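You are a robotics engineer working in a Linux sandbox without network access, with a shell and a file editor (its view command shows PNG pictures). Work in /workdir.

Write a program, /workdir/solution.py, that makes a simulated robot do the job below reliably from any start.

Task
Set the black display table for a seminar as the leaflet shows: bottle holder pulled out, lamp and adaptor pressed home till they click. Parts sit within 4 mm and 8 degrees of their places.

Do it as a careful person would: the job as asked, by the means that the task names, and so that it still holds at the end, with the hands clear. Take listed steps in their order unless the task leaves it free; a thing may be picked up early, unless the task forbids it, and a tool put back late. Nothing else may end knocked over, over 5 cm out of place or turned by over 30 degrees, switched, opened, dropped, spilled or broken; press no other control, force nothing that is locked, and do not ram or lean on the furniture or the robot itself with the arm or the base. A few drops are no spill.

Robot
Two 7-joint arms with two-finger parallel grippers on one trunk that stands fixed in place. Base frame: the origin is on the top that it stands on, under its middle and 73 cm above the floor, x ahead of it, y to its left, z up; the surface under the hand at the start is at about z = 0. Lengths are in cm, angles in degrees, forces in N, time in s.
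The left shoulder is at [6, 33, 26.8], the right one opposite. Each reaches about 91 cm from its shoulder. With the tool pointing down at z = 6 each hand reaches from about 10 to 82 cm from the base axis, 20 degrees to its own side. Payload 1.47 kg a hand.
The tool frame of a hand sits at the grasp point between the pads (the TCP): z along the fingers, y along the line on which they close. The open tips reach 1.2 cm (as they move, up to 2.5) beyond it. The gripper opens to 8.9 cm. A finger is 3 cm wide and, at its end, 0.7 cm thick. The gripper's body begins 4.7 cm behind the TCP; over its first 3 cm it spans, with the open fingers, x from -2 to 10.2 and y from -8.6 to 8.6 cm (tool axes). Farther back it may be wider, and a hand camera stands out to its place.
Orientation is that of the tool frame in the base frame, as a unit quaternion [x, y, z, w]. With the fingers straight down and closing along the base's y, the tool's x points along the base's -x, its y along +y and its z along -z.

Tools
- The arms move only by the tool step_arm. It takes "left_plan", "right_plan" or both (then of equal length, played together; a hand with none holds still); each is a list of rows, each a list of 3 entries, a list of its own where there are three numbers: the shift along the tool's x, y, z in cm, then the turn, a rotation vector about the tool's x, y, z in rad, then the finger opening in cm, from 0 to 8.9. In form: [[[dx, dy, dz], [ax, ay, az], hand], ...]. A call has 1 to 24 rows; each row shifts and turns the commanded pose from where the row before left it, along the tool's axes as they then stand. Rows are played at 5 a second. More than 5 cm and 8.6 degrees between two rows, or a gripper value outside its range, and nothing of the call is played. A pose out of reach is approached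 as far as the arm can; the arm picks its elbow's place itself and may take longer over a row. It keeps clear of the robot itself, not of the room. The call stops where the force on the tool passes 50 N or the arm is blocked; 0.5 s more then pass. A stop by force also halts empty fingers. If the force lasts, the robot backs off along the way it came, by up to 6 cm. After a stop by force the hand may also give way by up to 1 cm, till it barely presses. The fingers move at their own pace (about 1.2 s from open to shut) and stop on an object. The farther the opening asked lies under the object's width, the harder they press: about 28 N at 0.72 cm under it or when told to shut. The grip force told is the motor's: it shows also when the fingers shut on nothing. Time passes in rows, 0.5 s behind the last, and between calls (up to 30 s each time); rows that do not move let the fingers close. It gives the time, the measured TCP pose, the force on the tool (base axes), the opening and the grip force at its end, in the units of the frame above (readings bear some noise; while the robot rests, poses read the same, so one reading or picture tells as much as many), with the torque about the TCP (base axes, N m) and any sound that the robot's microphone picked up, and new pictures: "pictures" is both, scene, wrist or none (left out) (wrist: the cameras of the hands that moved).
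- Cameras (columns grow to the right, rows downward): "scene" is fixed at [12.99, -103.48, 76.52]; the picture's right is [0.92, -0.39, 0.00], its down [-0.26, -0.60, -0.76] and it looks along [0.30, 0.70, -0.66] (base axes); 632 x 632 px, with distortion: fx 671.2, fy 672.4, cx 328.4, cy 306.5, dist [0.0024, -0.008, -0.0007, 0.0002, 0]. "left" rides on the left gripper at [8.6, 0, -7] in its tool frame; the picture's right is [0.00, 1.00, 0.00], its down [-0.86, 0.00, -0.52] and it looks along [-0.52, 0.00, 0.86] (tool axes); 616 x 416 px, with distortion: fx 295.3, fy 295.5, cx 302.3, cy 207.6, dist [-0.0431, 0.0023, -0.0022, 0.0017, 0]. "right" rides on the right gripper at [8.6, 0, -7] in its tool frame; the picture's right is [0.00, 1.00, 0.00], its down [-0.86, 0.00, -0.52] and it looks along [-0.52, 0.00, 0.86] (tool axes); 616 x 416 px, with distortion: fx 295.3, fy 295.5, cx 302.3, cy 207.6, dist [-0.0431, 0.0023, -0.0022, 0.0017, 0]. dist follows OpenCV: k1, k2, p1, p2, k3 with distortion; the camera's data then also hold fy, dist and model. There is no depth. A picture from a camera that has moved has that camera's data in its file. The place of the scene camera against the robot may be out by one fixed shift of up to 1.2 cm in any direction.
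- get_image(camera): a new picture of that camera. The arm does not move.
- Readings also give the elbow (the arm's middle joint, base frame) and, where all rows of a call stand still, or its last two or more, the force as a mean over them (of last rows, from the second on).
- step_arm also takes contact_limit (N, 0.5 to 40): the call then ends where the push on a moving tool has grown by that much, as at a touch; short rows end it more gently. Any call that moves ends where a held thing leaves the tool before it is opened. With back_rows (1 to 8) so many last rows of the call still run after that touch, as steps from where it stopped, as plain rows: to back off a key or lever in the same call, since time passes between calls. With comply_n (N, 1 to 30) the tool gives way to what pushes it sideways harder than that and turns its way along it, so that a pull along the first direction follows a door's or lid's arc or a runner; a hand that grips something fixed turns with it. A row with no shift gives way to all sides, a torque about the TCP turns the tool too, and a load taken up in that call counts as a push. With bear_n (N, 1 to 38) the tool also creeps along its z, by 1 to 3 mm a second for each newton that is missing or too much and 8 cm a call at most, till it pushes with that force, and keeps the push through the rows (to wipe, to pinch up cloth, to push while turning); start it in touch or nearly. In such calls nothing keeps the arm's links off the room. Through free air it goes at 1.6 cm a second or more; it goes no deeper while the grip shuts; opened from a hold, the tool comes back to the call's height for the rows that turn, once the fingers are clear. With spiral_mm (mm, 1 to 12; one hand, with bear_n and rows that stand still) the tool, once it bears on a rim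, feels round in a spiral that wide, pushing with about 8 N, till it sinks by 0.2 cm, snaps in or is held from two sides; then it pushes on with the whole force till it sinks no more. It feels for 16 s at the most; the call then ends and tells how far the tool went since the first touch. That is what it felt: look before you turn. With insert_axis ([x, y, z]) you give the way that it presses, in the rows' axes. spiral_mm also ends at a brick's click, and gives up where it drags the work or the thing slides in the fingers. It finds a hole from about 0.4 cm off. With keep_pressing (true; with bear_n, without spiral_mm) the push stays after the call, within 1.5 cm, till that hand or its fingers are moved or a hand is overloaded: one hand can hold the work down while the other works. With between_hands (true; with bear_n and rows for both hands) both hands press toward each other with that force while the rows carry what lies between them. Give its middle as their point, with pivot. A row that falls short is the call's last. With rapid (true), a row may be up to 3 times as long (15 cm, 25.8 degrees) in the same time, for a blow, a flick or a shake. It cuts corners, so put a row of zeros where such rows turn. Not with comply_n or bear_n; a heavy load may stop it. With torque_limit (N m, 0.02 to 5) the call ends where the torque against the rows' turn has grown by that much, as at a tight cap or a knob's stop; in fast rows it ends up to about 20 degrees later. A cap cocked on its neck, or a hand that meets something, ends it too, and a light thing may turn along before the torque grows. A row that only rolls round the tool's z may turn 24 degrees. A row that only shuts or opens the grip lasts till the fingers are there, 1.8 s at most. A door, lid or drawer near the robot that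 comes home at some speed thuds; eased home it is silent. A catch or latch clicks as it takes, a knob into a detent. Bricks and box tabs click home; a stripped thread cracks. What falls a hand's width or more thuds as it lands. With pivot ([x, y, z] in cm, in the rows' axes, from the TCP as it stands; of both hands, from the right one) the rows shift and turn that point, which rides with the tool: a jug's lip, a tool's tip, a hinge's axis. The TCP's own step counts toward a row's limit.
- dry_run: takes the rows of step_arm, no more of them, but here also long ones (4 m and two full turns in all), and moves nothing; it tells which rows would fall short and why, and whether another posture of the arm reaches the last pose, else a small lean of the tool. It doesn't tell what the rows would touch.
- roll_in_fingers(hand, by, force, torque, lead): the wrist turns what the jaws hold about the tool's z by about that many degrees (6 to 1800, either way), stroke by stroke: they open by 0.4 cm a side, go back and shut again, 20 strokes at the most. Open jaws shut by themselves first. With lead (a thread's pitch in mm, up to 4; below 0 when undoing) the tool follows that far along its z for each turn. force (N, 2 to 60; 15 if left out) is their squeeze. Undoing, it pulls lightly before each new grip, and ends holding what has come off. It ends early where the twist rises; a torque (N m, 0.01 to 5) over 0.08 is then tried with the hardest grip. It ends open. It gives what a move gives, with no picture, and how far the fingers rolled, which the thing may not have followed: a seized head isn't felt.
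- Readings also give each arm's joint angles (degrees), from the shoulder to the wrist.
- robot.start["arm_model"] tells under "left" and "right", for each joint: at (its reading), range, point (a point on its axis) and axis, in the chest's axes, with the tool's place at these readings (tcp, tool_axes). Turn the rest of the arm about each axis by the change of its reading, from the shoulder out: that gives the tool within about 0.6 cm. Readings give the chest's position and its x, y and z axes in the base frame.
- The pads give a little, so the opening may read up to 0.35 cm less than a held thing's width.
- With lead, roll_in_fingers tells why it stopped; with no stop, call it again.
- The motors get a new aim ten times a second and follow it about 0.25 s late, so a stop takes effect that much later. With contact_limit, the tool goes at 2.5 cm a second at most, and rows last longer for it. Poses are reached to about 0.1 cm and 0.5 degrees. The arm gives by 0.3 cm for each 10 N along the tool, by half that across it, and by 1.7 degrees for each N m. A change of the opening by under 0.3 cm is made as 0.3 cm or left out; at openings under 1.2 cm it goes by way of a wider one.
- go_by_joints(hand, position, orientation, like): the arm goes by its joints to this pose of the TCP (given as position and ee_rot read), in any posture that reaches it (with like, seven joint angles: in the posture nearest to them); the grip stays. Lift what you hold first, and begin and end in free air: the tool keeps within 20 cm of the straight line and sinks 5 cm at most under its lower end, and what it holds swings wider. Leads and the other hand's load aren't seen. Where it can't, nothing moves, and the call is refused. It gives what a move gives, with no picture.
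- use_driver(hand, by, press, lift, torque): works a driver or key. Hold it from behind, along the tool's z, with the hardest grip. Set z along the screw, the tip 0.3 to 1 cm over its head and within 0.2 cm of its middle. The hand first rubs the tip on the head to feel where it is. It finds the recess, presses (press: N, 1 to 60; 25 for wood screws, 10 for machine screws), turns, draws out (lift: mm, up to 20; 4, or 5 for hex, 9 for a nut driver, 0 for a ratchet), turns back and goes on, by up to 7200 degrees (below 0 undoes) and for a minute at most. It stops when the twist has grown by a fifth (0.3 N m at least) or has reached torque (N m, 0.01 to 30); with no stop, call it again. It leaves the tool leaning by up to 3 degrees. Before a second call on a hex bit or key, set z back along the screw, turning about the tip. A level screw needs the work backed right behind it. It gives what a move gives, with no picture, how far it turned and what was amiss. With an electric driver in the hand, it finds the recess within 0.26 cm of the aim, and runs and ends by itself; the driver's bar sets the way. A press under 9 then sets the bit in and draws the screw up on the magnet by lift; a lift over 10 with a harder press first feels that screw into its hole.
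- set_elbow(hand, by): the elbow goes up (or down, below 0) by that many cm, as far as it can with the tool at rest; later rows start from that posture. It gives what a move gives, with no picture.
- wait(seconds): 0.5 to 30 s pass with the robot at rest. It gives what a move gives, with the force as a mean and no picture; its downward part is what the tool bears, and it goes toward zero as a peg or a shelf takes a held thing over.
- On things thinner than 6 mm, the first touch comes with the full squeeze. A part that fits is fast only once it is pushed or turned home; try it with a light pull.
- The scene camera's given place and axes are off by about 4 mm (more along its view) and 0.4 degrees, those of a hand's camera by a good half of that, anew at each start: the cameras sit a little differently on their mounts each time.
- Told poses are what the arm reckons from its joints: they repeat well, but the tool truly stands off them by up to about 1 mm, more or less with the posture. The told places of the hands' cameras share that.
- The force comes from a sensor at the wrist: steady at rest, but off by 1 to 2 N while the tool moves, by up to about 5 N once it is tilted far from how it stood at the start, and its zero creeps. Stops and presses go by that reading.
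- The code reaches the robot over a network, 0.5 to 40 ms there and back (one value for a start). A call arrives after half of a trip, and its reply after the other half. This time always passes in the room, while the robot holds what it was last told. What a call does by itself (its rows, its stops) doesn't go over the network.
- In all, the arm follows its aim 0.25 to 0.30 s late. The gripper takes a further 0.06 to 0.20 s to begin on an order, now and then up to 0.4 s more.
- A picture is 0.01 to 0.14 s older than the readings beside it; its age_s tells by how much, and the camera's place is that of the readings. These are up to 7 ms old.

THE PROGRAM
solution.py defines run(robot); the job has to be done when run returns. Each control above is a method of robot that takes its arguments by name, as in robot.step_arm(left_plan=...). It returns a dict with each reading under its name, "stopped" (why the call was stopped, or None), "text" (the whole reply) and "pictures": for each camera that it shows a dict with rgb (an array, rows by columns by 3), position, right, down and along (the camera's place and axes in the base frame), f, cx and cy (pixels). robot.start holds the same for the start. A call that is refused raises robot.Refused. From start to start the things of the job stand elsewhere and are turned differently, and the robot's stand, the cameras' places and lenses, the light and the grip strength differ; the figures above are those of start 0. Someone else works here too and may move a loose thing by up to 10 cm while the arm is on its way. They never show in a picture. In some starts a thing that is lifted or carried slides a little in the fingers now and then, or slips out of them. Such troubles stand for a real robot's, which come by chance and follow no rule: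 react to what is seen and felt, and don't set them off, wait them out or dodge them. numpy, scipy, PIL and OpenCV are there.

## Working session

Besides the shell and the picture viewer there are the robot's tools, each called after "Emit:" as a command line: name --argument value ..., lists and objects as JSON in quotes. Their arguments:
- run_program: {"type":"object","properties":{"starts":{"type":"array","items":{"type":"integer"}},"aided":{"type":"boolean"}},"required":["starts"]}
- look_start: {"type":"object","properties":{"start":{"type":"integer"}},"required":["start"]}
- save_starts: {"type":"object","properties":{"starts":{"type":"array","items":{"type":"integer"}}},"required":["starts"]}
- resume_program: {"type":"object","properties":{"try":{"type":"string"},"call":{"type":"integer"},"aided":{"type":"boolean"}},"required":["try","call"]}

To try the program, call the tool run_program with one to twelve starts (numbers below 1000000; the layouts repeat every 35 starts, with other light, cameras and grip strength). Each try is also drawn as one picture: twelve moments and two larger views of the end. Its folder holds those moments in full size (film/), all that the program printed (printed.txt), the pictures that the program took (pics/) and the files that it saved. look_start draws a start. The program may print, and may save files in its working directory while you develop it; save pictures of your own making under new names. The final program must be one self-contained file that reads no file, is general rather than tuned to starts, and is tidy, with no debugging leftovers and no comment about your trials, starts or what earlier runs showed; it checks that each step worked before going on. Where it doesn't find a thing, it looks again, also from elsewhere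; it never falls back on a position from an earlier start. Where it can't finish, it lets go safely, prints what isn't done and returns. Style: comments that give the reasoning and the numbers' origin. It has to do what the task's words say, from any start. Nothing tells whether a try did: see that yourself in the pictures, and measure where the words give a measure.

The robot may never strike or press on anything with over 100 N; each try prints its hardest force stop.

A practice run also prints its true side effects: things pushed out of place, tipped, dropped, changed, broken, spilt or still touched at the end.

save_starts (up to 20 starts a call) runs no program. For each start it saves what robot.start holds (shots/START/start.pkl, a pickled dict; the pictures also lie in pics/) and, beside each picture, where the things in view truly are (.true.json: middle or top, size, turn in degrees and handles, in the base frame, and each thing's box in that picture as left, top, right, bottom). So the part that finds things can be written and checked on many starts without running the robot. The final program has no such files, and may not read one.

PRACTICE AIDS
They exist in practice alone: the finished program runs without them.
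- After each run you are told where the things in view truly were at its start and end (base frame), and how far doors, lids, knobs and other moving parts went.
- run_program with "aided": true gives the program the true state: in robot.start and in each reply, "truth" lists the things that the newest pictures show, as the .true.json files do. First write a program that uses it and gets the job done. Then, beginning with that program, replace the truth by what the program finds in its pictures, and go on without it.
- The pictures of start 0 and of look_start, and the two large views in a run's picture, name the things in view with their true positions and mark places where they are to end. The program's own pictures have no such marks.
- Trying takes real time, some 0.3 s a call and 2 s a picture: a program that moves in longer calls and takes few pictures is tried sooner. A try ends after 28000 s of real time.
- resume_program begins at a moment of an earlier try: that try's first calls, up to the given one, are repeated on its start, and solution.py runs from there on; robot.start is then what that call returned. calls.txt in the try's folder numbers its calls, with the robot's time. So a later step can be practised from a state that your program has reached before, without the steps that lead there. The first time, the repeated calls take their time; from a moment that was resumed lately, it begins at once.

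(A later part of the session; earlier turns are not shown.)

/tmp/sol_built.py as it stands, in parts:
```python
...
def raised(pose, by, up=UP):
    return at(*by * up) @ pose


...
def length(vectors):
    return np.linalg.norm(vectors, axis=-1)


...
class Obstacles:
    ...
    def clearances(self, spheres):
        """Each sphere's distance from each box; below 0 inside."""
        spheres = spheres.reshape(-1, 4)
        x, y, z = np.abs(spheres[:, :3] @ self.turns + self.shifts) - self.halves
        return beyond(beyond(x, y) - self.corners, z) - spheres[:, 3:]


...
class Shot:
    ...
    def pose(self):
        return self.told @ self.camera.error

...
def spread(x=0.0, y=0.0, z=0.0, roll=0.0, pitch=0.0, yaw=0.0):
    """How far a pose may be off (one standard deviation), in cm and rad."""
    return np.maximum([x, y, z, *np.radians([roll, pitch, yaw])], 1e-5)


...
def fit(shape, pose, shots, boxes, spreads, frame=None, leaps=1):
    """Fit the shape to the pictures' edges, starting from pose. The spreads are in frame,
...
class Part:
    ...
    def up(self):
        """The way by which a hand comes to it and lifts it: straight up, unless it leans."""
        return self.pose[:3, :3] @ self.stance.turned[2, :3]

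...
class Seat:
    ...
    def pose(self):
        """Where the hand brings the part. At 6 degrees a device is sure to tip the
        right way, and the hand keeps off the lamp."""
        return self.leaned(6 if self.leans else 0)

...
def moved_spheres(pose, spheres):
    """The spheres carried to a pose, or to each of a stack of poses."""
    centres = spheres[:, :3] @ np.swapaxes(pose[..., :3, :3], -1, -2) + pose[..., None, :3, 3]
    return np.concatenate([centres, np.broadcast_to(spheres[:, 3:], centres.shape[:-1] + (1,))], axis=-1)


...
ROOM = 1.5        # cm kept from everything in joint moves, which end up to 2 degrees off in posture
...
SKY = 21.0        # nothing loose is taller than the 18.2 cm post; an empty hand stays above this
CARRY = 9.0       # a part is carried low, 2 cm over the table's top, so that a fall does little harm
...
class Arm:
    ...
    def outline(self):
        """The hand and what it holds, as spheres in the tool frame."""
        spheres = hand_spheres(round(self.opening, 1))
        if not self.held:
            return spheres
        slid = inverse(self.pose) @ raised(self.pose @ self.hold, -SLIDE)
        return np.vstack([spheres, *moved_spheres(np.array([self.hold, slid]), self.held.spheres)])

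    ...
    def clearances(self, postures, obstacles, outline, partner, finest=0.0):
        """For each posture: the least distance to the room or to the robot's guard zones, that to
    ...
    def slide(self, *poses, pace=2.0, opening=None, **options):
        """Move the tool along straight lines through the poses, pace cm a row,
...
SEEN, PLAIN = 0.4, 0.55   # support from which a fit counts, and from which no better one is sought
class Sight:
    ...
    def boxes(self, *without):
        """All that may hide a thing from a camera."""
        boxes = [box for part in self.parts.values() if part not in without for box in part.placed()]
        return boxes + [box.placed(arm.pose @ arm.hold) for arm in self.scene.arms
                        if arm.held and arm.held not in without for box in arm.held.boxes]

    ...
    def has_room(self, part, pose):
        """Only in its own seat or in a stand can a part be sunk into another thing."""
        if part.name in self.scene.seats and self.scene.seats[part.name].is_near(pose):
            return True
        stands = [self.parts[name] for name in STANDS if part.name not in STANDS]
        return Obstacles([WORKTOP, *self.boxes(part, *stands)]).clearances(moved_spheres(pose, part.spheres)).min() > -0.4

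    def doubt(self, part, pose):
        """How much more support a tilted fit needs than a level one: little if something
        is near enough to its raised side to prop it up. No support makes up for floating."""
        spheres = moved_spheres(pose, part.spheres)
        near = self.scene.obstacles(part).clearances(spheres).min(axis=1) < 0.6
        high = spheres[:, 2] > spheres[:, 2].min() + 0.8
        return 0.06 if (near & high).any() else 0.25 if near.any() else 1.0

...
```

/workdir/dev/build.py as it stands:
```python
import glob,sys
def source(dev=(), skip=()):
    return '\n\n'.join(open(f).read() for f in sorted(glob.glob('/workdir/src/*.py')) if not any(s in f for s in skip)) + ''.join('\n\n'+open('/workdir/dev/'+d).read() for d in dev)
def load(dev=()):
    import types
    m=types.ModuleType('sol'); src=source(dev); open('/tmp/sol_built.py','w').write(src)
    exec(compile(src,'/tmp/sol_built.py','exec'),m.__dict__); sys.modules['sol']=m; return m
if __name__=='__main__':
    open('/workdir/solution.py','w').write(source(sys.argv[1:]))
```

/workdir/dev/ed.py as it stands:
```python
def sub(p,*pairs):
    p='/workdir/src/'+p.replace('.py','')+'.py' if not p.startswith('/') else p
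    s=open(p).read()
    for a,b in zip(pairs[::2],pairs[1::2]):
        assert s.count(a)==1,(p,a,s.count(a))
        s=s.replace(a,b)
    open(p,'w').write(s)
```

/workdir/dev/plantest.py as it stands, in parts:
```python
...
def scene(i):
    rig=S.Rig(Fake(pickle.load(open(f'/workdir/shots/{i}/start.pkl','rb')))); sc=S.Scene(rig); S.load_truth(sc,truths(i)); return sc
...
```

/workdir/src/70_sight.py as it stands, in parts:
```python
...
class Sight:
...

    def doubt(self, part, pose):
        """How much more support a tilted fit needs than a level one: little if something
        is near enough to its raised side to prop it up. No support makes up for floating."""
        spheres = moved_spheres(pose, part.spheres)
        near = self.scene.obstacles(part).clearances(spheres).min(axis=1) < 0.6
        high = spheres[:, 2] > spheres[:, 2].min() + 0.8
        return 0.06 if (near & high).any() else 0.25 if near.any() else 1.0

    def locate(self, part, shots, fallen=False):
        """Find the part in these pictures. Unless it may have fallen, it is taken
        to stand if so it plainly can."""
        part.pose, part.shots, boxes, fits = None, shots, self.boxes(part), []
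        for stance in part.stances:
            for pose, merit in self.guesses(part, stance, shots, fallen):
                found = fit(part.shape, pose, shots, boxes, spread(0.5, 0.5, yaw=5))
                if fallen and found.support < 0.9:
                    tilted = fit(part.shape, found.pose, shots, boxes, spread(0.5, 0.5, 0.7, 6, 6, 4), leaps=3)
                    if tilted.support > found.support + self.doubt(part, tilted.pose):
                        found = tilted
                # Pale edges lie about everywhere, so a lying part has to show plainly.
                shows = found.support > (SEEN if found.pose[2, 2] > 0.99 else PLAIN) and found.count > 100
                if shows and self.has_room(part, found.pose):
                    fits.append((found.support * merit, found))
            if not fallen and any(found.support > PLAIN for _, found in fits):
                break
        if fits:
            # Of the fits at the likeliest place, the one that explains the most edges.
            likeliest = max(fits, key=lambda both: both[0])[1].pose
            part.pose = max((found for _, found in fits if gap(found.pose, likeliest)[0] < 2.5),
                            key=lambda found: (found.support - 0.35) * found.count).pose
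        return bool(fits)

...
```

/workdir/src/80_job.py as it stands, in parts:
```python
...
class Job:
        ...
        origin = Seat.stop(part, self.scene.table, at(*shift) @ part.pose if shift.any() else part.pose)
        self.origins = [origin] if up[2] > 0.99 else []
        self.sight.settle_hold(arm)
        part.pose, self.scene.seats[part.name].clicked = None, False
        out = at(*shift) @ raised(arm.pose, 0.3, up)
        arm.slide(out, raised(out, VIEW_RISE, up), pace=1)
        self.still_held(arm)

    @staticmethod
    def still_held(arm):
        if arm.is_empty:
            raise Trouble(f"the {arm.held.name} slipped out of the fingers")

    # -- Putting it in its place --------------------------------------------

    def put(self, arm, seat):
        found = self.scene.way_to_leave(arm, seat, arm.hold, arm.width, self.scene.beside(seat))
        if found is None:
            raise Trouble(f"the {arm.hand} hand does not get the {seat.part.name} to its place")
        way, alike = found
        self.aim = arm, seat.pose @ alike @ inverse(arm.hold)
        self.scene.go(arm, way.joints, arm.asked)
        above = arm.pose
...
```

View /workdir/v/a.png

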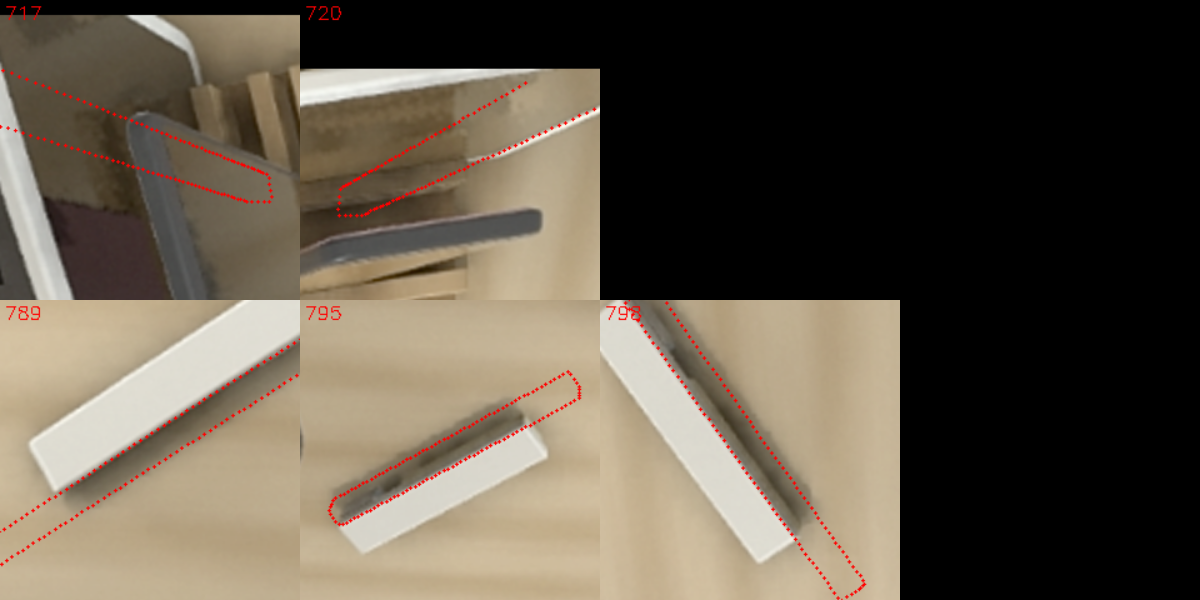

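```bash
cd /workdir/dev; export OMP_NUM_THREADS=1 OPENBLAS_NUM_THREADS=1; python3 - <<'EOF'
from ed import sub
sub('70_sight',
'''    def doubt(self, part, pose):
        """How much more support a tilted fit needs than a level one: little if something
        is near enough to its raised side to prop it up. No support makes up for floating."""
        spheres = moved_spheres(pose, part.spheres)
        near = self.scene.obstacles(part).clearances(spheres).min(axis=1) < 0.6
        high = spheres[:, 2] > spheres[:, 2].min() + 0.8
        return 0.06 if (near & high).any() else 0.25 if near.any() else 1.0
''','''    def contacts(self, part, pose):
        """How high over the part's lowest point other things come near enough to hold it."""
        spheres = moved_spheres(pose, part.spheres)
        near = self.scene.obstacles(part).clearances(spheres).min(axis=1) < 0.6
        return (spheres[:, 2] - spheres[:, 2].min())[near]

    def fit_fallen(self, part, level, shots, boxes):
        """The level fit, or a tilted one that is better: by little if something props it up,
        else by far. None if the part would float."""
        tilted = fit(part.shape, level.pose, shots, boxes, spread(0.5, 0.5, 0.7, 6, 6, 4), leaps=3) if level.support < 0.9 else level
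        props = self.contacts(part, tilted.pose)
        if len(props) and tilted.support > level.support + (0.06 if props.max() > 0.8 else 0.25):
            return tilted
        return level if len(self.contacts(part, level.pose)) else None
''',
'''                if fallen and found.support < 0.9:
                    tilted = fit(part.shape, found.pose, shots, boxes, spread(0.5, 0.5, 0.7, 6, 6, 4), leaps=3)
                    if tilted.support > found.support + self.doubt(part, tilted.pose):
                        found = tilted
                # Pale edges lie about everywhere, so a lying part has to show plainly.
                shows = found.support > (SEEN if found.pose[2, 2] > 0.99 else PLAIN) and found.count > 100
                if shows and self.has_room(part, found.pose):
                    fits.append((found.support * merit, found))
''','''                if fallen:
                    found = self.fit_fallen(part, found, shots, boxes)
                # Pale edges lie about everywhere, so a lying part has to show plainly.
                shows = found and found.support > (SEEN if found.pose[2, 2] > 0.99 else PLAIN) and found.count > enough
                if shows and self.has_room(part, found.pose):
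                    fits.append((found.support * merit, found))
''',
'''        part.pose, part.shots, boxes, fits = None, shots, self.boxes(part), []
''','''        part.pose, part.shots, boxes, fits = None, shots, self.boxes(part), []
        # One picture shows an outline of two to three times the part's length; more than that is asked.
        enough = 3.5 * length(part.boxes[0].high - part.boxes[0].low) / part.shape.spacing
''')
sub('80_job',
'''    @staticmethod
    def draw_out(arm):
        """Raise the held part till it is clear of every hole. Gives a reason if it does not come."""
        spheres = moved_spheres(arm.pose @ arm.hold, arm.held.spheres)
        low = (spheres[:, 2] - spheres[:, 3]).min()
        return arm.slide(raised(arm.pose, 6 if low < CARRY + 1 or 17 < low < SKY + 1 else 0), pace=0.5, contact_limit=10)
''','''    def draw_out(self, arm):
        """Raise the held part till it is clear of everything. Gives a reason if it does not come."""
        obstacles, spheres = self.scene.obstacles(), moved_spheres(arm.pose, arm.outline())
        rise = next((rise for rise in range(12) if obstacles.clearances(spheres + [0, 0, rise, 0]).min() > ROOM), 0)
        return arm.slide(raised(arm.pose, rise), pace=0.5, contact_limit=10)
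''')
EOF
python3 ep.py '019_start*' 2>&1 | cut -c1-170; cd ..; python3 dev/build.py rec.py spy.py
```

```text
0 019_start137 pen block 81-95 4 12s 0.75/356 [ -7.1 -16.5  1.6] up [-0. 1. 0.] tell [0.0, 0.0] err [ 0.1 -0. -0. ] t90
1 019_start137 first marker 194-208 4 6s 0.86/402 [14.4 15.6 12.6] up [ 0. -0. 1.]
2 019_start137 second marker 311-325 4 6s 0.85/401 [13.4 25.4 12.6] up [0. 0. 1.]
3 019_start137 adaptor 438-453 4 11s 0.59/300 [-15.3 40.1  3. ] up [ 0. -0. 1.] tell [2.1, -1.3, -2.2, -1.3]
4 019_start137 adaptor 508-566 13 21s NONE best [(0.48, 1062, [-17.0, 43.0, 1.0]), (0.48, 1061, [-17.0, 43.0, 1.0])]
5 019_start137 lamp post 629-643 4 7s 0.90/580 [ 6.  7.5 15.2] up [ 0. -0. 1.] err [0.1 0. 0. ] t0
6 019_start137 lamp post 707-720 4 6s NONE best [(0.6, 124, [-19.0, -18.0, 1.0]), (0.59, 117, [7.0, -31.0, 8.0])]
7 019_start137 lamp post 785-798 4 9s 0.58/432 [-15.8 -21.2  1.8] up [-0. 1. -0.]
8 019_start137 bottle 840-855 4 6s 0.83/646 [-13.1 39.8  2.9] up [-0.06 1.  -0.03] err [ 0.1 -0. -0. ] t90
9 019_start137 tablet 920-934 4 5s 0.79/403 [ 1.3 -30.9  8.1] up [0. 0. 1.] tell [0.0, 0.0] err [ 0.3 -0.1 0. ] t0
10 019_start137 phone 1003-1021 4 9s 0.90/539 [ -0.5 -43.7  1.9] up [0.12 0.97 0.22] tell [0.2, -0.2] err [-0.1 -0.2 -0.1] t100
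11 019_start141 pen block 77-92 4 11s 0.73/375 [-13.3  2.1  1.6] up [0. 1. 0.] tell [1.4, 0.0] err [ 0.1 0.1 -0. ] t90
12 019_start141 bottle 123-139 4 4s 0.79/589 [-20.6 35.2  8.3] up [0. 0. 1.] err [-0.1 0.1 -0. ] t0
13 019_start141 first marker 201-215 4 6s 0.87/403 [15.3 25.1 12.6] up [0. 0. 1.] err [0.1 0.1 0. ] t0
14 019_start141 second marker 315-329 4 6s 0.79/312 [17.7 40.1 7.1] up [0. 0. 1.] err [0. 0. 0.] t0
15 019_start141 adaptor 367-388 3 11s 0.87/277 [-11.3 -1.1  2.2] up [-1. 0. -0.] tell [3.7, -2.5, -1.8, None] err [ 0. 0. -0.] t90
16 019_start141 adaptor 406-420 4 11s 0.80/335 [-6.3 4.6 2.2] up [-1. 0. 0.] tell [4.1, -3.4, -1.5, None] err [-0.  0.1 -0. ] t90
17 019_start141 adaptor 469-481 4 10s 0.63/277 [-9.8 22.6 3. ] up [ 0. 0. -1.] tell [5.1, -1.8, None, -2.2] err [ 0.1 0.1 -0.1] t180
18 019_start141 lamp post 607-621 4 6s 0.81/488 [20.9 30.1 9.6] up [-0.  0.08 1. ]
19 019_start141 lamp head 678-692 4 22s 0.84/544 [-10.8 -18.1  1.3] up [ 0. -1. 0.] tell [0.0, 0.0]
20 019_start141 lamp head 745-757 4 20s 0.66/465 [ 8. -1.5 7.7] up [0. 0. 1.] tell [2.5, -2.5]
21 019_start141 lamp head 768-782 4 22s 0.93/541 [ 8.1 -1.5 8. ] up [ 0. -1. 0.] tell [0.0, 0.0]
22 019_start150 pen block 105-119 4 11s 0.60/368 [-5.9 14.2 1.6] up [-0. 1. 0.] tell [0.5, 0.0] err [-0.1 -0. -0. ] t90
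23 019_start150 pen block 140-153 4 11s 0.72/356 [-5.9 14.3 1.6] up [ 0. 1. -0.] tell [0.0, 0.0] err [-0.1 0. -0. ] t90
24 019_start150 first marker 226-240 4 7s 0.85/399 [ 7.9 20.9 12.6] up [ 0. -0. 1.]
25 019_start150 second marker 346-360 4 8s 0.95/409 [ 7.8 40.5 1.7] up [ 0.03 0.98 -0.18]
26 019_start150 second marker 485-542 13 15s 0.71/290 [ 7.9 20.9 12.6] up [ 0. -0. 1.] err [ 0. 0. -0.] t0
27 019_start150 second marker 604-622 4 7s 0.98/407 [ 6.2 14.5 7.4] up [-0. 1. 0.] err [-0. 0. -0.] t90
28 019_start150 adaptor 730-744 4 11s 0.74/355 [-11.4 21.3  1.5] up [ 0. 1. -0.] tell [6.7, -2.1, -2.7, -2.5] err [-0. -0.1 -0. ] t90
29 019_start150 lamp post 850-864 4 8s 0.63/580 [-6.5 7.9 8.5] up [ 0. -0. 1.] err [-0. 0. -0.] t0
30 019_start150 lamp post 873-886 4 8s 0.68/580 [-6.6 8.  8.5] up [ 0. -0. 1.] err [-0. 0. -0.] t0
31 019_start150 lamp post 891-904 4 7s 0.65/580 [-6.6 7.9 8.5] up [ 0. -0. 1.] err [-0. 0. -0.] t0
32 019_start150 bottle 1043-1058 4 6s 0.58/691 [ 0.6 33.2 5. ] up [-0.08 0.97 0.23] err [ 0.3 -0.2 -0.4] t70
33 019_start150 bottle 1113-1160 9 6s 0.61/1311 [-22.1 -6.4  8.3] up [-0. -0. 1.] err [-0. -0.1 -0. ] t0
34 019_start150 tablet 1231-1245 4 4s 0.56/347 [ 2.3 -1.5 12.3] up [-0. -0. 1.] tell [-1.0, 1.0]
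35 019_start150 phone 1351-1365 4 7s 0.94/448 [ 2.6 -18.9 12.4] up [-0. -0. 1.] tell [-0.1, 0.1] err [0.1 0. 0. ] t0
```

Emit:
run_program --starts '[188,189,190,191,194,196,197,198,199,200,202,203]' --aided true

```text
start 188: the program ran to its end; ended at 815 s after 550 calls; force stops 0; side effects: none; picture: runs/021_start188/film.png
truly, at the start (base frame, cm): small bottle middle [22.0, 14.5, 8.3], turned 96.0 degrees; display tablet middle [39.6, -33.6, 8.1], turned -15.0 degrees; phone middle [38.4, -38.2, 8.2], turned -15.0 degrees; board marker middle [42.2, 40.2, 7.1], turned -73.0 degrees; board marker middle [44.0, 34.5, 7.1], turned -73.0 degrees; pen block middle [23.3, 1.0, 2.2], turned -135.0 degrees; lamp post middle [52.8, 37.0, 9.7], turned -73.0 degrees; lamp head middle [23.4, -19.5, 1.0], turned 63.0 degrees; mains adaptor middle [12.8, -14.4, 3.0], turned 118.0 degrees; leaflet middle [55.7, 0.0, 20.0], turned -89.0 degrees; display table bottle holder middle [35.5, 16.4, 5.0], slid to 0.0 (shut 0.0, open 8.6); adaptor rest middle [23.9, -7.6, 1.3], turned -90.0 degrees; device block middle [39.0, -36.0, 1.5], turned -105.0 degrees; marker board middle [47.7, 38.5, 1.8], turned -73.0 degrees; model table middle [27.2, 48.4, 2.7], turned -90.0 degrees
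truly, at the end (base frame, cm): small bottle middle [25.6, 16.5, 9.5], turned 97.0 degrees; display tablet middle [28.9, -3.3, 11.2], turned 90.0 degrees; phone middle [29.1, -20.3, 11.5], turned 90.0 degrees; board marker middle [39.7, 6.5, 11.4], turned -43.0 degrees; board marker middle [39.7, 3.2, 11.4], turned 17.0 degrees; pen block middle [39.6, 4.9, 6.9], turned -90.0 degrees; lamp post middle [39.6, -24.3, 12.7], turned -90.0 degrees; lamp head middle [39.7, -18.7, 20.8], turned -91.0 degrees; mains adaptor middle [40.1, -12.2, 8.3], turned 90.0 degrees
truly, parts that move: display table bottle holder slides from 0 (shut) to 86 (open) mm: 0 at the start, 0 to 86 on the way, 86 at the end
Trouble: the lamp head is no longer where it was

start 189: the program ran to its end; ended at 718 s after 474 calls; force stops 0; side effects: none; picture: runs/021_start189/film.png
truly, at the start (base frame, cm): small bottle middle [19.5, 33.3, 8.3], turned 152.0 degrees; display tablet middle [29.8, -33.2, 8.1], turned 8.0 degrees; phone middle [30.4, -37.9, 8.2], turned 8.0 degrees; board marker middle [43.4, 39.2, 7.1], turned -79.0 degrees; board marker middle [44.6, 33.3, 7.1], turned -79.0 degrees; pen block middle [21.6, 5.7, 2.2], turned -113.0 degrees; lamp post middle [53.6, 34.9, 9.7], turned -79.0 degrees; lamp head middle [19.5, -25.1, 1.0], turned -9.0 degrees; mains adaptor middle [18.0, -18.3, 3.0], turned 31.0 degrees; display table bottle holder middle [35.5, 16.4, 5.0], slid to 0.0 (shut 0.0, open 8.6); leaflet middle [57.3, -2.7, 20.0], turned -92.0 degrees; marker board middle [48.7, 37.0, 1.8], turned -79.0 degrees; adaptor rest middle [23.9, -7.6, 1.3], turned -90.0 degrees; model table middle [27.2, 48.4, 2.7], turned -90.0 degrees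; model table rest middle [27.4, 53.1, 1.4], turned -90.0 degrees; model star base middle [44.2, 56.9, 2.2], turned -90.0 degrees
truly, at the end (base frame, cm): small bottle middle [25.6, 16.4, 9.5], turned 130.0 degrees; display tablet middle [28.9, -3.2, 11.3], turned 90.0 degrees; phone middle [29.1, -20.3, 11.5], turned 90.0 degrees; board marker middle [39.5, 6.6, 11.4], turned 133.0 degrees; board marker middle [39.6, 3.3, 11.4], turned 10.0 degrees; pen block middle [39.6, 4.9, 6.9], turned 90.0 degrees; lamp post middle [39.6, -24.3, 12.7], turned 0.0 degrees; lamp head middle [39.6, -18.7, 20.9], turned -90.0 degrees; mains adaptor middle [40.1, -12.2, 8.3], turned 90.0 degrees
truly, parts that move: display table bottle holder slides from 0 (shut) to 86 (open) mm: 0 at the start, 0 to 86 on the way, 86 at the end

start 190: the program ran to its end; ended at 819 s after 543 calls; force stops 0; side effects: none; picture: runs/021_start190/film.png
truly, at the start (base frame, cm): small bottle middle [20.8, 26.6, 8.3], turned -149.0 degrees; display tablet middle [34.3, -32.8, 8.1], turned 3.0 degrees; phone middle [34.5, -37.5, 8.2], turned 3.0 degrees; board marker middle [41.7, 41.5, 7.1], turned -88.0 degrees; board marker middle [41.9, 35.5, 7.1], turned -88.0 degrees; pen block middle [10.9, -5.8, 2.2], turned 139.0 degrees; lamp post middle [51.1, 35.5, 9.7], turned -88.0 degrees; lamp head middle [23.2, -20.7, 1.0], turned -59.0 degrees; mains adaptor middle [25.1, 14.6, 3.0], turned 79.0 degrees; leaflet middle [57.1, -3.5, 20.0], turned -85.0 degrees; marker board middle [46.5, 38.4, 1.8], turned -88.0 degrees; model table middle [27.2, 48.4, 2.7], turned -90.0 degrees; model star base middle [44.2, 56.9, 2.2], turned -90.0 degrees; display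 table bottle holder middle [35.5, 16.4, 5.0], slid to 0.0 (shut 0.0, open 8.6); model table rest middle [27.4, 53.1, 1.4], turned -90.0 degrees; model bottle middle [31.8, 61.4, 3.5], turned -90.0 degrees
truly, at the end (base frame, cm): small bottle middle [25.6, 16.2, 9.5], turned -144.0 degrees; display tablet middle [28.9, -3.3, 11.3], turned 90.0 degrees; phone middle [29.1, -20.5, 11.5], turned 90.0 degrees; board marker middle [39.6, 6.6, 11.4], turned -139.0 degrees; board marker middle [39.6, 3.3, 11.4], turned 2.0 degrees; pen block middle [39.6, 4.9, 6.9], turned 90.0 degrees; lamp post middle [39.6, -24.3, 12.7], turned -90.0 degrees; lamp head middle [39.6, -18.7, 20.8], turned -91.0 degrees; mains adaptor middle [40.1, -12.0, 8.3], turned 90.0 degrees
truly, parts that move: display table bottle holder slides from 0 (shut) to 86 (open) mm: 0 at the start, 0 to 86 on the way, 86 at the end
Trouble: the left arm did not arrive: stopped (left hand): the held thing left the tool; the commanded pose is now the measured one
Trouble: the right arm did not arrive: stopped (right hand): the held thing left the tool; the commanded pose is now the measured one

start 191: the program ran to its end; ended at 901 s after 615 calls; force stops 0; side effects: none; picture: runs/021_start191/film.png
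truly, at the start (base frame, cm): small bottle middle [24.6, 23.7, 8.3], turned -109.0 degrees; display tablet middle [39.2, -31.6, 8.1], turned -9.0 degrees; phone middle [38.5, -36.3, 8.2], turned -9.0 degrees; board marker middle [43.4, 41.7, 7.1], turned -102.0 degrees; board marker middle [42.2, 35.8, 7.1], turned -102.0 degrees; pen block middle [26.1, 0.3, 2.2], turned -144.0 degrees; lamp post middle [51.1, 33.7, 9.7], turned -102.0 degrees; lamp head middle [14.4, -9.8, 1.0], turned -81.0 degrees; mains adaptor middle [17.1, 4.8, 3.0], turned 150.0 degrees; leaflet middle [57.1, -6.4, 20.0], turned -92.0 degrees; display table bottle holder middle [35.5, 16.4, 5.0], slid to 0.0 (shut 0.0, open 8.6); marker board middle [47.3, 37.5, 1.8], turned -102.0 degrees; adaptor rest middle [23.9, -7.6, 1.3], turned -90.0 degrees; model table middle [27.1, 48.5, 2.7], turned -90.0 degrees; model star base middle [44.1, 56.9, 2.2], turned -90.0 degrees; model table rest middle [27.4, 53.2, 1.4], turned -90.0 degrees
truly, at the end (base frame, cm): small bottle middle [25.4, 16.5, 9.5], turned 150.0 degrees; display tablet middle [29.1, -3.5, 11.4], turned -90.0 degrees; phone middle [29.1, -20.4, 11.5], turned 90.0 degrees; board marker middle [39.6, 6.5, 11.4], turned 107.0 degrees; board marker middle [39.6, 3.2, 11.4], turned -13.0 degrees; pen block middle [39.6, 4.9, 6.9], turned 90.0 degrees; lamp post middle [39.6, -24.3, 12.7], turned 0.0 degrees; lamp head middle [39.6, -18.7, 20.9], turned -90.0 degrees; mains adaptor middle [40.1, -12.0, 8.3], turned -90.0 degrees
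truly, parts that move: display table bottle holder slides from 0 (shut) to 86 (open) mm: 0 at the start, 0 to 86 on the way, 86 at the end
Trouble: the adaptor is no longer where it was
Trouble: the tablet slipped out of the fingers
Trouble: the phone slipped out of the fingers

start 194: the program ran to its end; ended at 729 s after 479 calls; force stops 0; side effects: none; picture: runs/021_start194/film.png
truly, at the start (base frame, cm): small bottle middle [21.7, 40.7, 8.3], turned -175.0 degrees; display tablet middle [31.8, -30.6, 8.1], turned -1.0 degrees; board marker middle [36.3, 39.5, 7.1], turned -75.0 degrees; board marker middle [37.9, 33.7, 7.1], turned -75.0 degrees; pen block middle [18.7, 25.2, 2.2], turned -2.0 degrees; lamp post middle [46.8, 35.9, 9.7], turned -75.0 degrees; lamp head middle [8.1, -14.7, 1.0], turned 65.0 degrees; mains adaptor middle [18.2, 13.3, 3.0], turned 18.0 degrees; leaflet middle [51.5, -1.6, 20.0], turned -91.0 degrees; marker board middle [41.7, 37.7, 1.8], turned -75.0 degrees; display table bottle holder middle [30.5, 21.4, 5.0], slid to 0.0 (shut 0.0, open 8.6); model table middle [22.1, 53.5, 2.7], turned -90.0 degrees; model star base middle [39.1, 61.9, 2.2], turned -90.0 degrees; adaptor rest middle [18.9, -2.6, 1.3], turned -90.0 degrees; model table rest middle [22.4, 58.2, 1.4], turned -90.0 degrees; model bottle middle [26.8, 66.4, 3.5], turned -90.0 degrees
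truly, at the end (base frame, cm): small bottle middle [20.5, 21.4, 9.5], turned 132.0 degrees; display tablet middle [23.9, 1.5, 11.2], turned 90.0 degrees; phone middle [24.1, -15.5, 11.5], turned 90.0 degrees; board marker middle [34.6, 11.7, 11.4], turned 137.0 degrees; board marker middle [34.6, 8.4, 11.4], turned 16.0 degrees; pen block middle [34.6, 10.0, 6.9], turned -90.0 degrees; lamp post middle [34.6, -19.3, 12.7], turned 0.0 degrees; lamp head middle [34.7, -13.7, 20.9], turned -91.0 degrees; mains adaptor middle [35.1, -7.0, 8.3], turned 90.0 degrees
truly, parts that move: display table bottle holder slides from 0 (shut) to 86 (open) mm: 0 at the start, 0 to 86 on the way, 86 at the end

start 196: the program ran to its end; ended at 818 s after 546 calls; force stops 0; side effects: none; picture: runs/021_start196/film.png
truly, at the start (base frame, cm): display tablet middle [37.6, -47.2, 8.1], turned -5.0 degrees; phone middle [37.2, -51.9, 8.2], turned -5.0 degrees; board marker middle [40.1, 19.8, 7.1], turned -83.0 degrees; board marker middle [40.9, 13.9, 7.1], turned -83.0 degrees; pen block middle [24.5, 12.8, 2.2], turned 104.0 degrees; lamp post middle [50.0, 14.9, 9.7], turned -83.0 degrees; lamp head middle [16.5, -34.8, 1.0], turned 96.0 degrees; mains adaptor middle [21.1, -12.1, 3.0], turned 145.0 degrees; display table bottle holder middle [30.5, 1.4, 5.0], slid to 0.0 (shut 0.0, open 8.6); leaflet middle [51.9, -13.2, 20.0], turned -90.0 degrees; marker board middle [45.2, 17.3, 1.8], turned -83.0 degrees; adaptor rest middle [18.9, -22.6, 1.3], turned -90.0 degrees; model table middle [22.2, 33.5, 2.7], turned -90.0 degrees; model star base middle [39.1, 41.9, 2.2], turned -90.0 degrees
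truly, at the end (base frame, cm): small bottle middle [20.6, 1.4, 9.5], turned 50.0 degrees; display tablet middle [23.9, -18.5, 11.2], turned 90.0 degrees; phone middle [24.1, -35.6, 11.5], turned 90.0 degrees; board marker middle [34.7, -8.3, 11.4], turned 178.0 degrees; board marker middle [34.7, -11.7, 11.4], turned 32.0 degrees; pen block middle [34.7, -10.0, 6.9], turned -90.0 degrees; lamp post middle [34.6, -39.3, 12.7], turned 0.0 degrees; lamp head middle [34.7, -33.7, 20.9], turned -91.0 degrees; mains adaptor middle [35.1, -27.2, 8.3], turned 90.0 degrees
truly, parts that move: display table bottle holder slides from 0 (shut) to 86 (open) mm: 0 at the start, 0 to 86 on the way, 86 at the end

start 197: the program ran to its end; ended at 752 s after 512 calls; force stops 0; side effects: none; picture: runs/021_start197/film.png
truly, at the start (base frame, cm): small bottle middle [18.1, 14.3, 8.3], turned 126.0 degrees; display tablet middle [29.4, -33.9, 8.1], turned -17.0 degrees; phone middle [28.0, -38.4, 8.2], turned -17.0 degrees; board marker middle [47.4, 39.9, 7.1], turned -121.0 degrees; board marker middle [44.3, 34.8, 7.1], turned -121.0 degrees; pen block middle [16.1, 3.1, 2.2], turned -10.0 degrees; lamp post middle [52.0, 29.8, 9.7], turned -121.0 degrees; lamp head middle [13.1, -19.9, 1.0], turned 180.0 degrees; mains adaptor middle [14.9, -9.5, 3.0], turned 111.0 degrees; leaflet middle [56.7, 2.7, 20.0], turned -90.0 degrees; display table bottle holder middle [35.5, 16.4, 5.0], slid to 0.0 (shut 0.0, open 8.6); adaptor rest middle [23.9, -7.6, 1.3], turned -90.0 degrees; device block middle [28.7, -36.2, 1.5], turned -107.0 degrees; marker board middle [49.8, 34.7, 1.8], turned -121.0 degrees; model table middle [27.1, 48.5, 2.7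], turned -90.0 degrees; model table rest middle [27.4, 53.2, 1.4], turned -90.0 degrees
truly, at the end (base frame, cm): small bottle middle [25.5, 16.4, 9.5], turned 2.0 degrees; display tablet middle [28.9, -3.4, 11.2], turned 90.0 degrees; phone middle [29.1, -20.5, 11.5], turned 90.0 degrees; board marker middle [39.5, 6.5, 11.4], turned 91.0 degrees; board marker middle [39.5, 3.2, 11.4], turned -33.0 degrees; pen block middle [39.6, 4.9, 6.9], turned -90.0 degrees; lamp post middle [39.6, -24.3, 12.7], turned -180.0 degrees; lamp head middle [39.5, -18.7, 20.9], turned -89.0 degrees; mains adaptor middle [40.1, -12.1, 8.3], turned 90.0 degrees
truly, parts that move: display table bottle holder slides from 0 (shut) to 86 (open) mm: 0 at the start, 0 to 86 on the way, 85.9 at the end

start 198: the program ran to its end; ended at 745 s after 486 calls; force stops 0; side effects: none; picture: runs/021_start198/film.png
truly, at the start (base frame, cm): small bottle middle [55.0, 14.2, 8.3], turned 137.0 degrees; display tablet middle [25.0, -55.4, 8.1], turned 0.0 degrees; phone middle [25.0, -60.2, 8.2], turned 0.0 degrees; board marker middle [34.7, 13.3, 7.1], turned -78.0 degrees; board marker middle [35.9, 7.4, 7.1], turned -78.0 degrees; pen block middle [9.9, -5.4, 2.2], turned -28.0 degrees; lamp post middle [44.9, 9.1, 9.7], turned -78.0 degrees; lamp head middle [17.8, -39.0, 1.0], turned 55.0 degrees; mains adaptor middle [25.2, -20.6, 3.0], turned 158.0 degrees; leaflet middle [56.6, -22.9, 20.0], turned -90.0 degrees; display table bottle holder middle [35.5, -3.6, 5.0], slid to 0.0 (shut 0.0, open 8.6); marker board middle [39.9, 11.1, 1.8], turned -78.0 degrees; adaptor rest middle [23.9, -27.6, 1.3], turned -90.0 degrees; device block middle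 [25.0, -57.9, 1.5], turned -90.0 degrees; model star base middle [44.2, 36.9, 2.2], turned -90.0 degrees; model table middle [27.2, 28.4, 2.7], turned -90.0 degrees
truly, at the end (base frame, cm): small bottle middle [25.5, -3.4, 9.5], turned 135.0 degrees; display tablet middle [28.9, -23.5, 11.2], turned 90.0 degrees; phone middle [29.1, -40.5, 11.5], turned 90.0 degrees; board marker middle [39.6, -13.5, 11.4], turned 175.0 degrees; board marker middle [39.5, -16.9, 11.4], turned 18.0 degrees; pen block middle [39.6, -15.1, 6.9], turned 90.0 degrees; lamp post middle [39.6, -44.3, 12.7], turned 0.0 degrees; lamp head middle [39.5, -38.7, 21.0], turned -89.0 degrees; mains adaptor middle [40.1, -32.2, 8.3], turned 90.0 degrees
truly, parts that move: display table bottle holder slides from 0 (shut) to 86 (open) mm: 0 at the start, 0 to 86 on the way, 86 at the end
Trouble: the pen block slipped out of the fingers
Trouble: the pen block is no longer where it was

start 199: the program ran to its end; ended at 796 s after 539 calls; force stops 0; side effects: none; picture: runs/021_start199/film.png
truly, at the start (base frame, cm): small bottle middle [26.1, 22.4, 8.3], turned 27.0 degrees; display tablet middle [27.9, -30.3, 8.1], turned -5.0 degrees; phone middle [27.5, -35.0, 8.2], turned -5.0 degrees; board marker middle [40.6, 40.1, 7.1], turned -70.0 degrees; board marker middle [42.7, 34.4, 7.1], turned -70.0 degrees; pen block middle [17.6, 13.1, 2.2], turned 50.0 degrees; lamp post middle [51.4, 37.4, 9.7], turned -70.0 degrees; lamp head middle [18.4, -18.8, 1.0], turned -166.0 degrees; mains adaptor middle [13.9, 2.1, 3.0], turned -88.0 degrees; leaflet middle [56.1, 0.6, 20.0], turned -83.0 degrees; display table bottle holder middle [35.5, 16.4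, 5.0], slid to 0.0 (shut 0.0, open 8.6); adaptor rest middle [23.9, -7.6, 1.3], turned -90.0 degrees; marker board middle [46.1, 38.7, 1.8], turned -70.0 degrees; model table middle [27.2, 48.4, 2.7], turned -90.0 degrees; device block middle [27.7, -32.7, 1.5], turned -95.0 degrees
truly, at the end (base frame, cm): small bottle middle [25.6, 16.4, 9.5], turned -10.0 degrees; display tablet middle [28.9, -3.5, 11.2], turned 90.0 degrees; phone middle [29.1, -20.4, 11.5], turned 90.0 degrees; board marker middle [39.6, 6.6, 11.4], turned -40.0 degrees; board marker middle [39.6, 3.2, 11.4], turned 26.0 degrees; pen block middle [39.6, 4.9, 6.9], turned 90.0 degrees; lamp post middle [39.6, -24.3, 12.7], turned -90.0 degrees; lamp head middle [39.6, -18.7, 20.9], turned -90.0 degrees; mains adaptor middle [40.1, -12.2, 8.3], turned 90.0 degrees
truly, parts that move: display table bottle holder slides from 0 (shut) to 86 (open) mm: 0 at the start, 0 to 86 on the way, 86 at the end
Trouble: the bottle slipped out of the fingers
Trouble: the bottle did not stay where it was put

start 200: the program ran to its end; ended at 741 s after 480 calls; force stops 0; side effects: none; picture: runs/021_start200/film.png
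truly, at the start (base frame, cm): small bottle middle [19.6, 3.3, 8.3], turned 169.0 degrees; display tablet middle [32.7, -35.1, 8.1], turned 0.0 degrees; phone middle [32.7, -39.8, 8.2], turned 0.0 degrees; board marker middle [41.4, 36.9, 7.1], turned -88.0 degrees; board marker middle [41.6, 30.9, 7.1], turned -88.0 degrees; pen block middle [20.6, 23.5, 2.2], turned 98.0 degrees; lamp post middle [50.8, 31.1, 9.7], turned -88.0 degrees; lamp head middle [26.5, -22.4, 1.0], turned -110.0 degrees; mains adaptor middle [14.5, -5.1, 3.0], turned 13.0 degrees; leaflet middle [56.8, 0.5, 20.0], turned -94.0 degrees; display table bottle holder middle [35.5, 16.4, 5.0], slid to 0.0 (shut 0.0, open 8.6); adaptor rest middle [23.9, -7.6, 1.3], turned -90.0 degrees; marker board middle [46.2, 33.9, 1.8], turned -88.0 degrees; device block middle [32.7, -37.5, 1.5], turned -90.0 degrees; model table middle [27.2, 48.4, 2.7], turned -90.0 degrees
truly, at the end (base frame, cm): small bottle middle [25.5, 16.4, 9.5], turned 168.0 degrees; display tablet middle [28.9, -3.5, 11.2], turned 90.0 degrees; phone middle [29.1, -20.6, 11.5], turned 90.0 degrees; board marker middle [39.6, 6.6, 11.4], turned 107.0 degrees; board marker middle [39.6, 3.3, 11.4], turned 2.0 degrees; pen block middle [39.6, 4.9, 6.9], turned -90.0 degrees; lamp post middle [39.6, -24.3, 12.7], turned 0.0 degrees; lamp head middle [39.7, -18.7, 20.9], turned -92.0 degrees; mains adaptor middle [40.1, -12.2, 8.3], turned 90.0 degrees
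truly, parts that move: display table bottle holder slides from 0 (shut) to 86 (open) mm: 0 at the start, 0 to 86 on the way, 86 at the end

start 202: the program ran to its end; ended at 788 s after 520 calls; force stops 0; side effects: none; picture: runs/021_start202/film.png
truly, at the start (base frame, cm): small bottle middle [19.6, 17.6, 8.3], turned 168.0 degrees; display tablet middle [28.8, -38.6, 8.1], turned 15.0 degrees; phone middle [30.0, -43.1, 8.2], turned 15.0 degrees; board marker middle [36.7, 31.0, 7.1], turned -55.0 degrees; board marker middle [40.1, 26.1, 7.1], turned -55.0 degrees; pen block middle [21.6, -5.1, 2.2], turned 160.0 degrees; lamp post middle [47.7, 31.2, 9.7], turned -55.0 degrees; lamp head middle [18.6, -21.9, 1.0], turned -159.0 degrees; mains adaptor middle [9.6, -7.3, 3.0], turned 136.0 degrees; leaflet middle [52.2, -6.3, 20.0], turned -86.0 degrees; display table bottle holder middle [30.5, 11.4, 5.0], slid to 0.0 (shut 0.0, open 8.6); marker board middle [42.3, 31.1, 1.8], turned -55.0 degrees; adaptor rest middle [18.9, -12.6, 1.3], turned -90.0 degrees; model table middle [22.1, 43.5, 2.7], turned -90.0 degrees; model star base middle [39.1, 51.9, 2.2], turned -90.0 degrees; model table rest middle [22.4, 48.2, 1.4], turned -90.0 degrees
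truly, at the end (base frame, cm): small bottle middle [20.6, 11.4, 9.5], turned -158.0 degrees; display tablet middle [23.9, -8.4, 11.2], turned 90.0 degrees; phone middle [24.1, -25.5, 11.5], turned 90.0 degrees; board marker middle [34.6, 1.7, 11.4], turned -173.0 degrees; board marker middle [34.6, -1.7, 11.4], turned 36.0 degrees; pen block middle [34.6, 0.0, 6.9], turned 90.0 degrees; lamp post middle [34.6, -29.3, 12.7], turned -1.0 degrees; lamp head middle [34.4, -23.7, 21.0], turned -88.0 degrees; mains adaptor middle [35.1, -17.2, 8.3], turned 90.0 degrees
truly, parts that move: display table bottle holder slides from 0 (shut) to 86 (open) mm: 0 at the start, 0 to 86 on the way, 86 at the end

start 203: the program ran to its end; ended at 646 s after 430 calls; force stops 0; side effects: none; picture: runs/021_start203/film.png
truly, at the start (base frame, cm): small bottle middle [22.5, 31.1, 8.3], turned 158.0 degrees; display tablet middle [41.9, -34.2, 8.1], turned 14.0 degrees; phone middle [43.0, -38.8, 8.2], turned 14.0 degrees; board marker middle [31.7, 35.8, 7.1], turned -94.0 degrees; board marker middle [31.3, 29.8, 7.1], turned -94.0 degrees; pen block middle [23.7, 5.9, 2.2], turned -19.0 degrees; lamp post middle [40.5, 29.0, 9.7], turned -94.0 degrees; lamp head middle [15.2, -13.8, 1.0], turned 63.0 degrees; mains adaptor middle [11.5, 0.9, 3.0], turned -3.0 degrees; leaflet middle [58.4, -3.2, 20.0], turned -90.0 degrees; display table bottle holder middle [35.5, 16.4, 5.0], slid to 0.0 (shut 0.0, open 8.6); marker board middle [36.2, 32.3, 1.8], turned -94.0 degrees; model table middle [27.2, 48.4, 2.7], turned -90.0 degrees; adaptor rest middle [23.9, -7.6, 1.3], turned -90.0 degrees; device block middle [42.5, -36.6, 1.5], turned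 -76.0 degrees; model table rest middle [27.4, 53.1, 1.4], turned -90.0 degrees
truly, at the end (base frame, cm): small bottle middle [25.4, 16.5, 9.5], turned 153.0 degrees; display tablet middle [28.9, -3.3, 11.2], turned 90.0 degrees; phone middle [29.1, -20.5, 11.5], turned 90.0 degrees; board marker middle [39.6, 6.6, 11.4], turned -6.0 degrees; board marker middle [39.6, 3.3, 11.4], turned -3.0 degrees; pen block middle [39.6, 4.9, 6.9], turned 90.0 degrees; lamp post middle [39.6, -24.3, 12.7], turned 0.0 degrees; lamp head middle [39.8, -18.7, 20.9], turned -92.0 degrees; mains adaptor middle [40.1, -12.1, 8.3], turned -90.0 degrees
truly, parts that move: display table bottle holder slides from 0 (shut) to 86 (open) mm: 0 at the start, 0 to 86 on the way, 86 at the end
```

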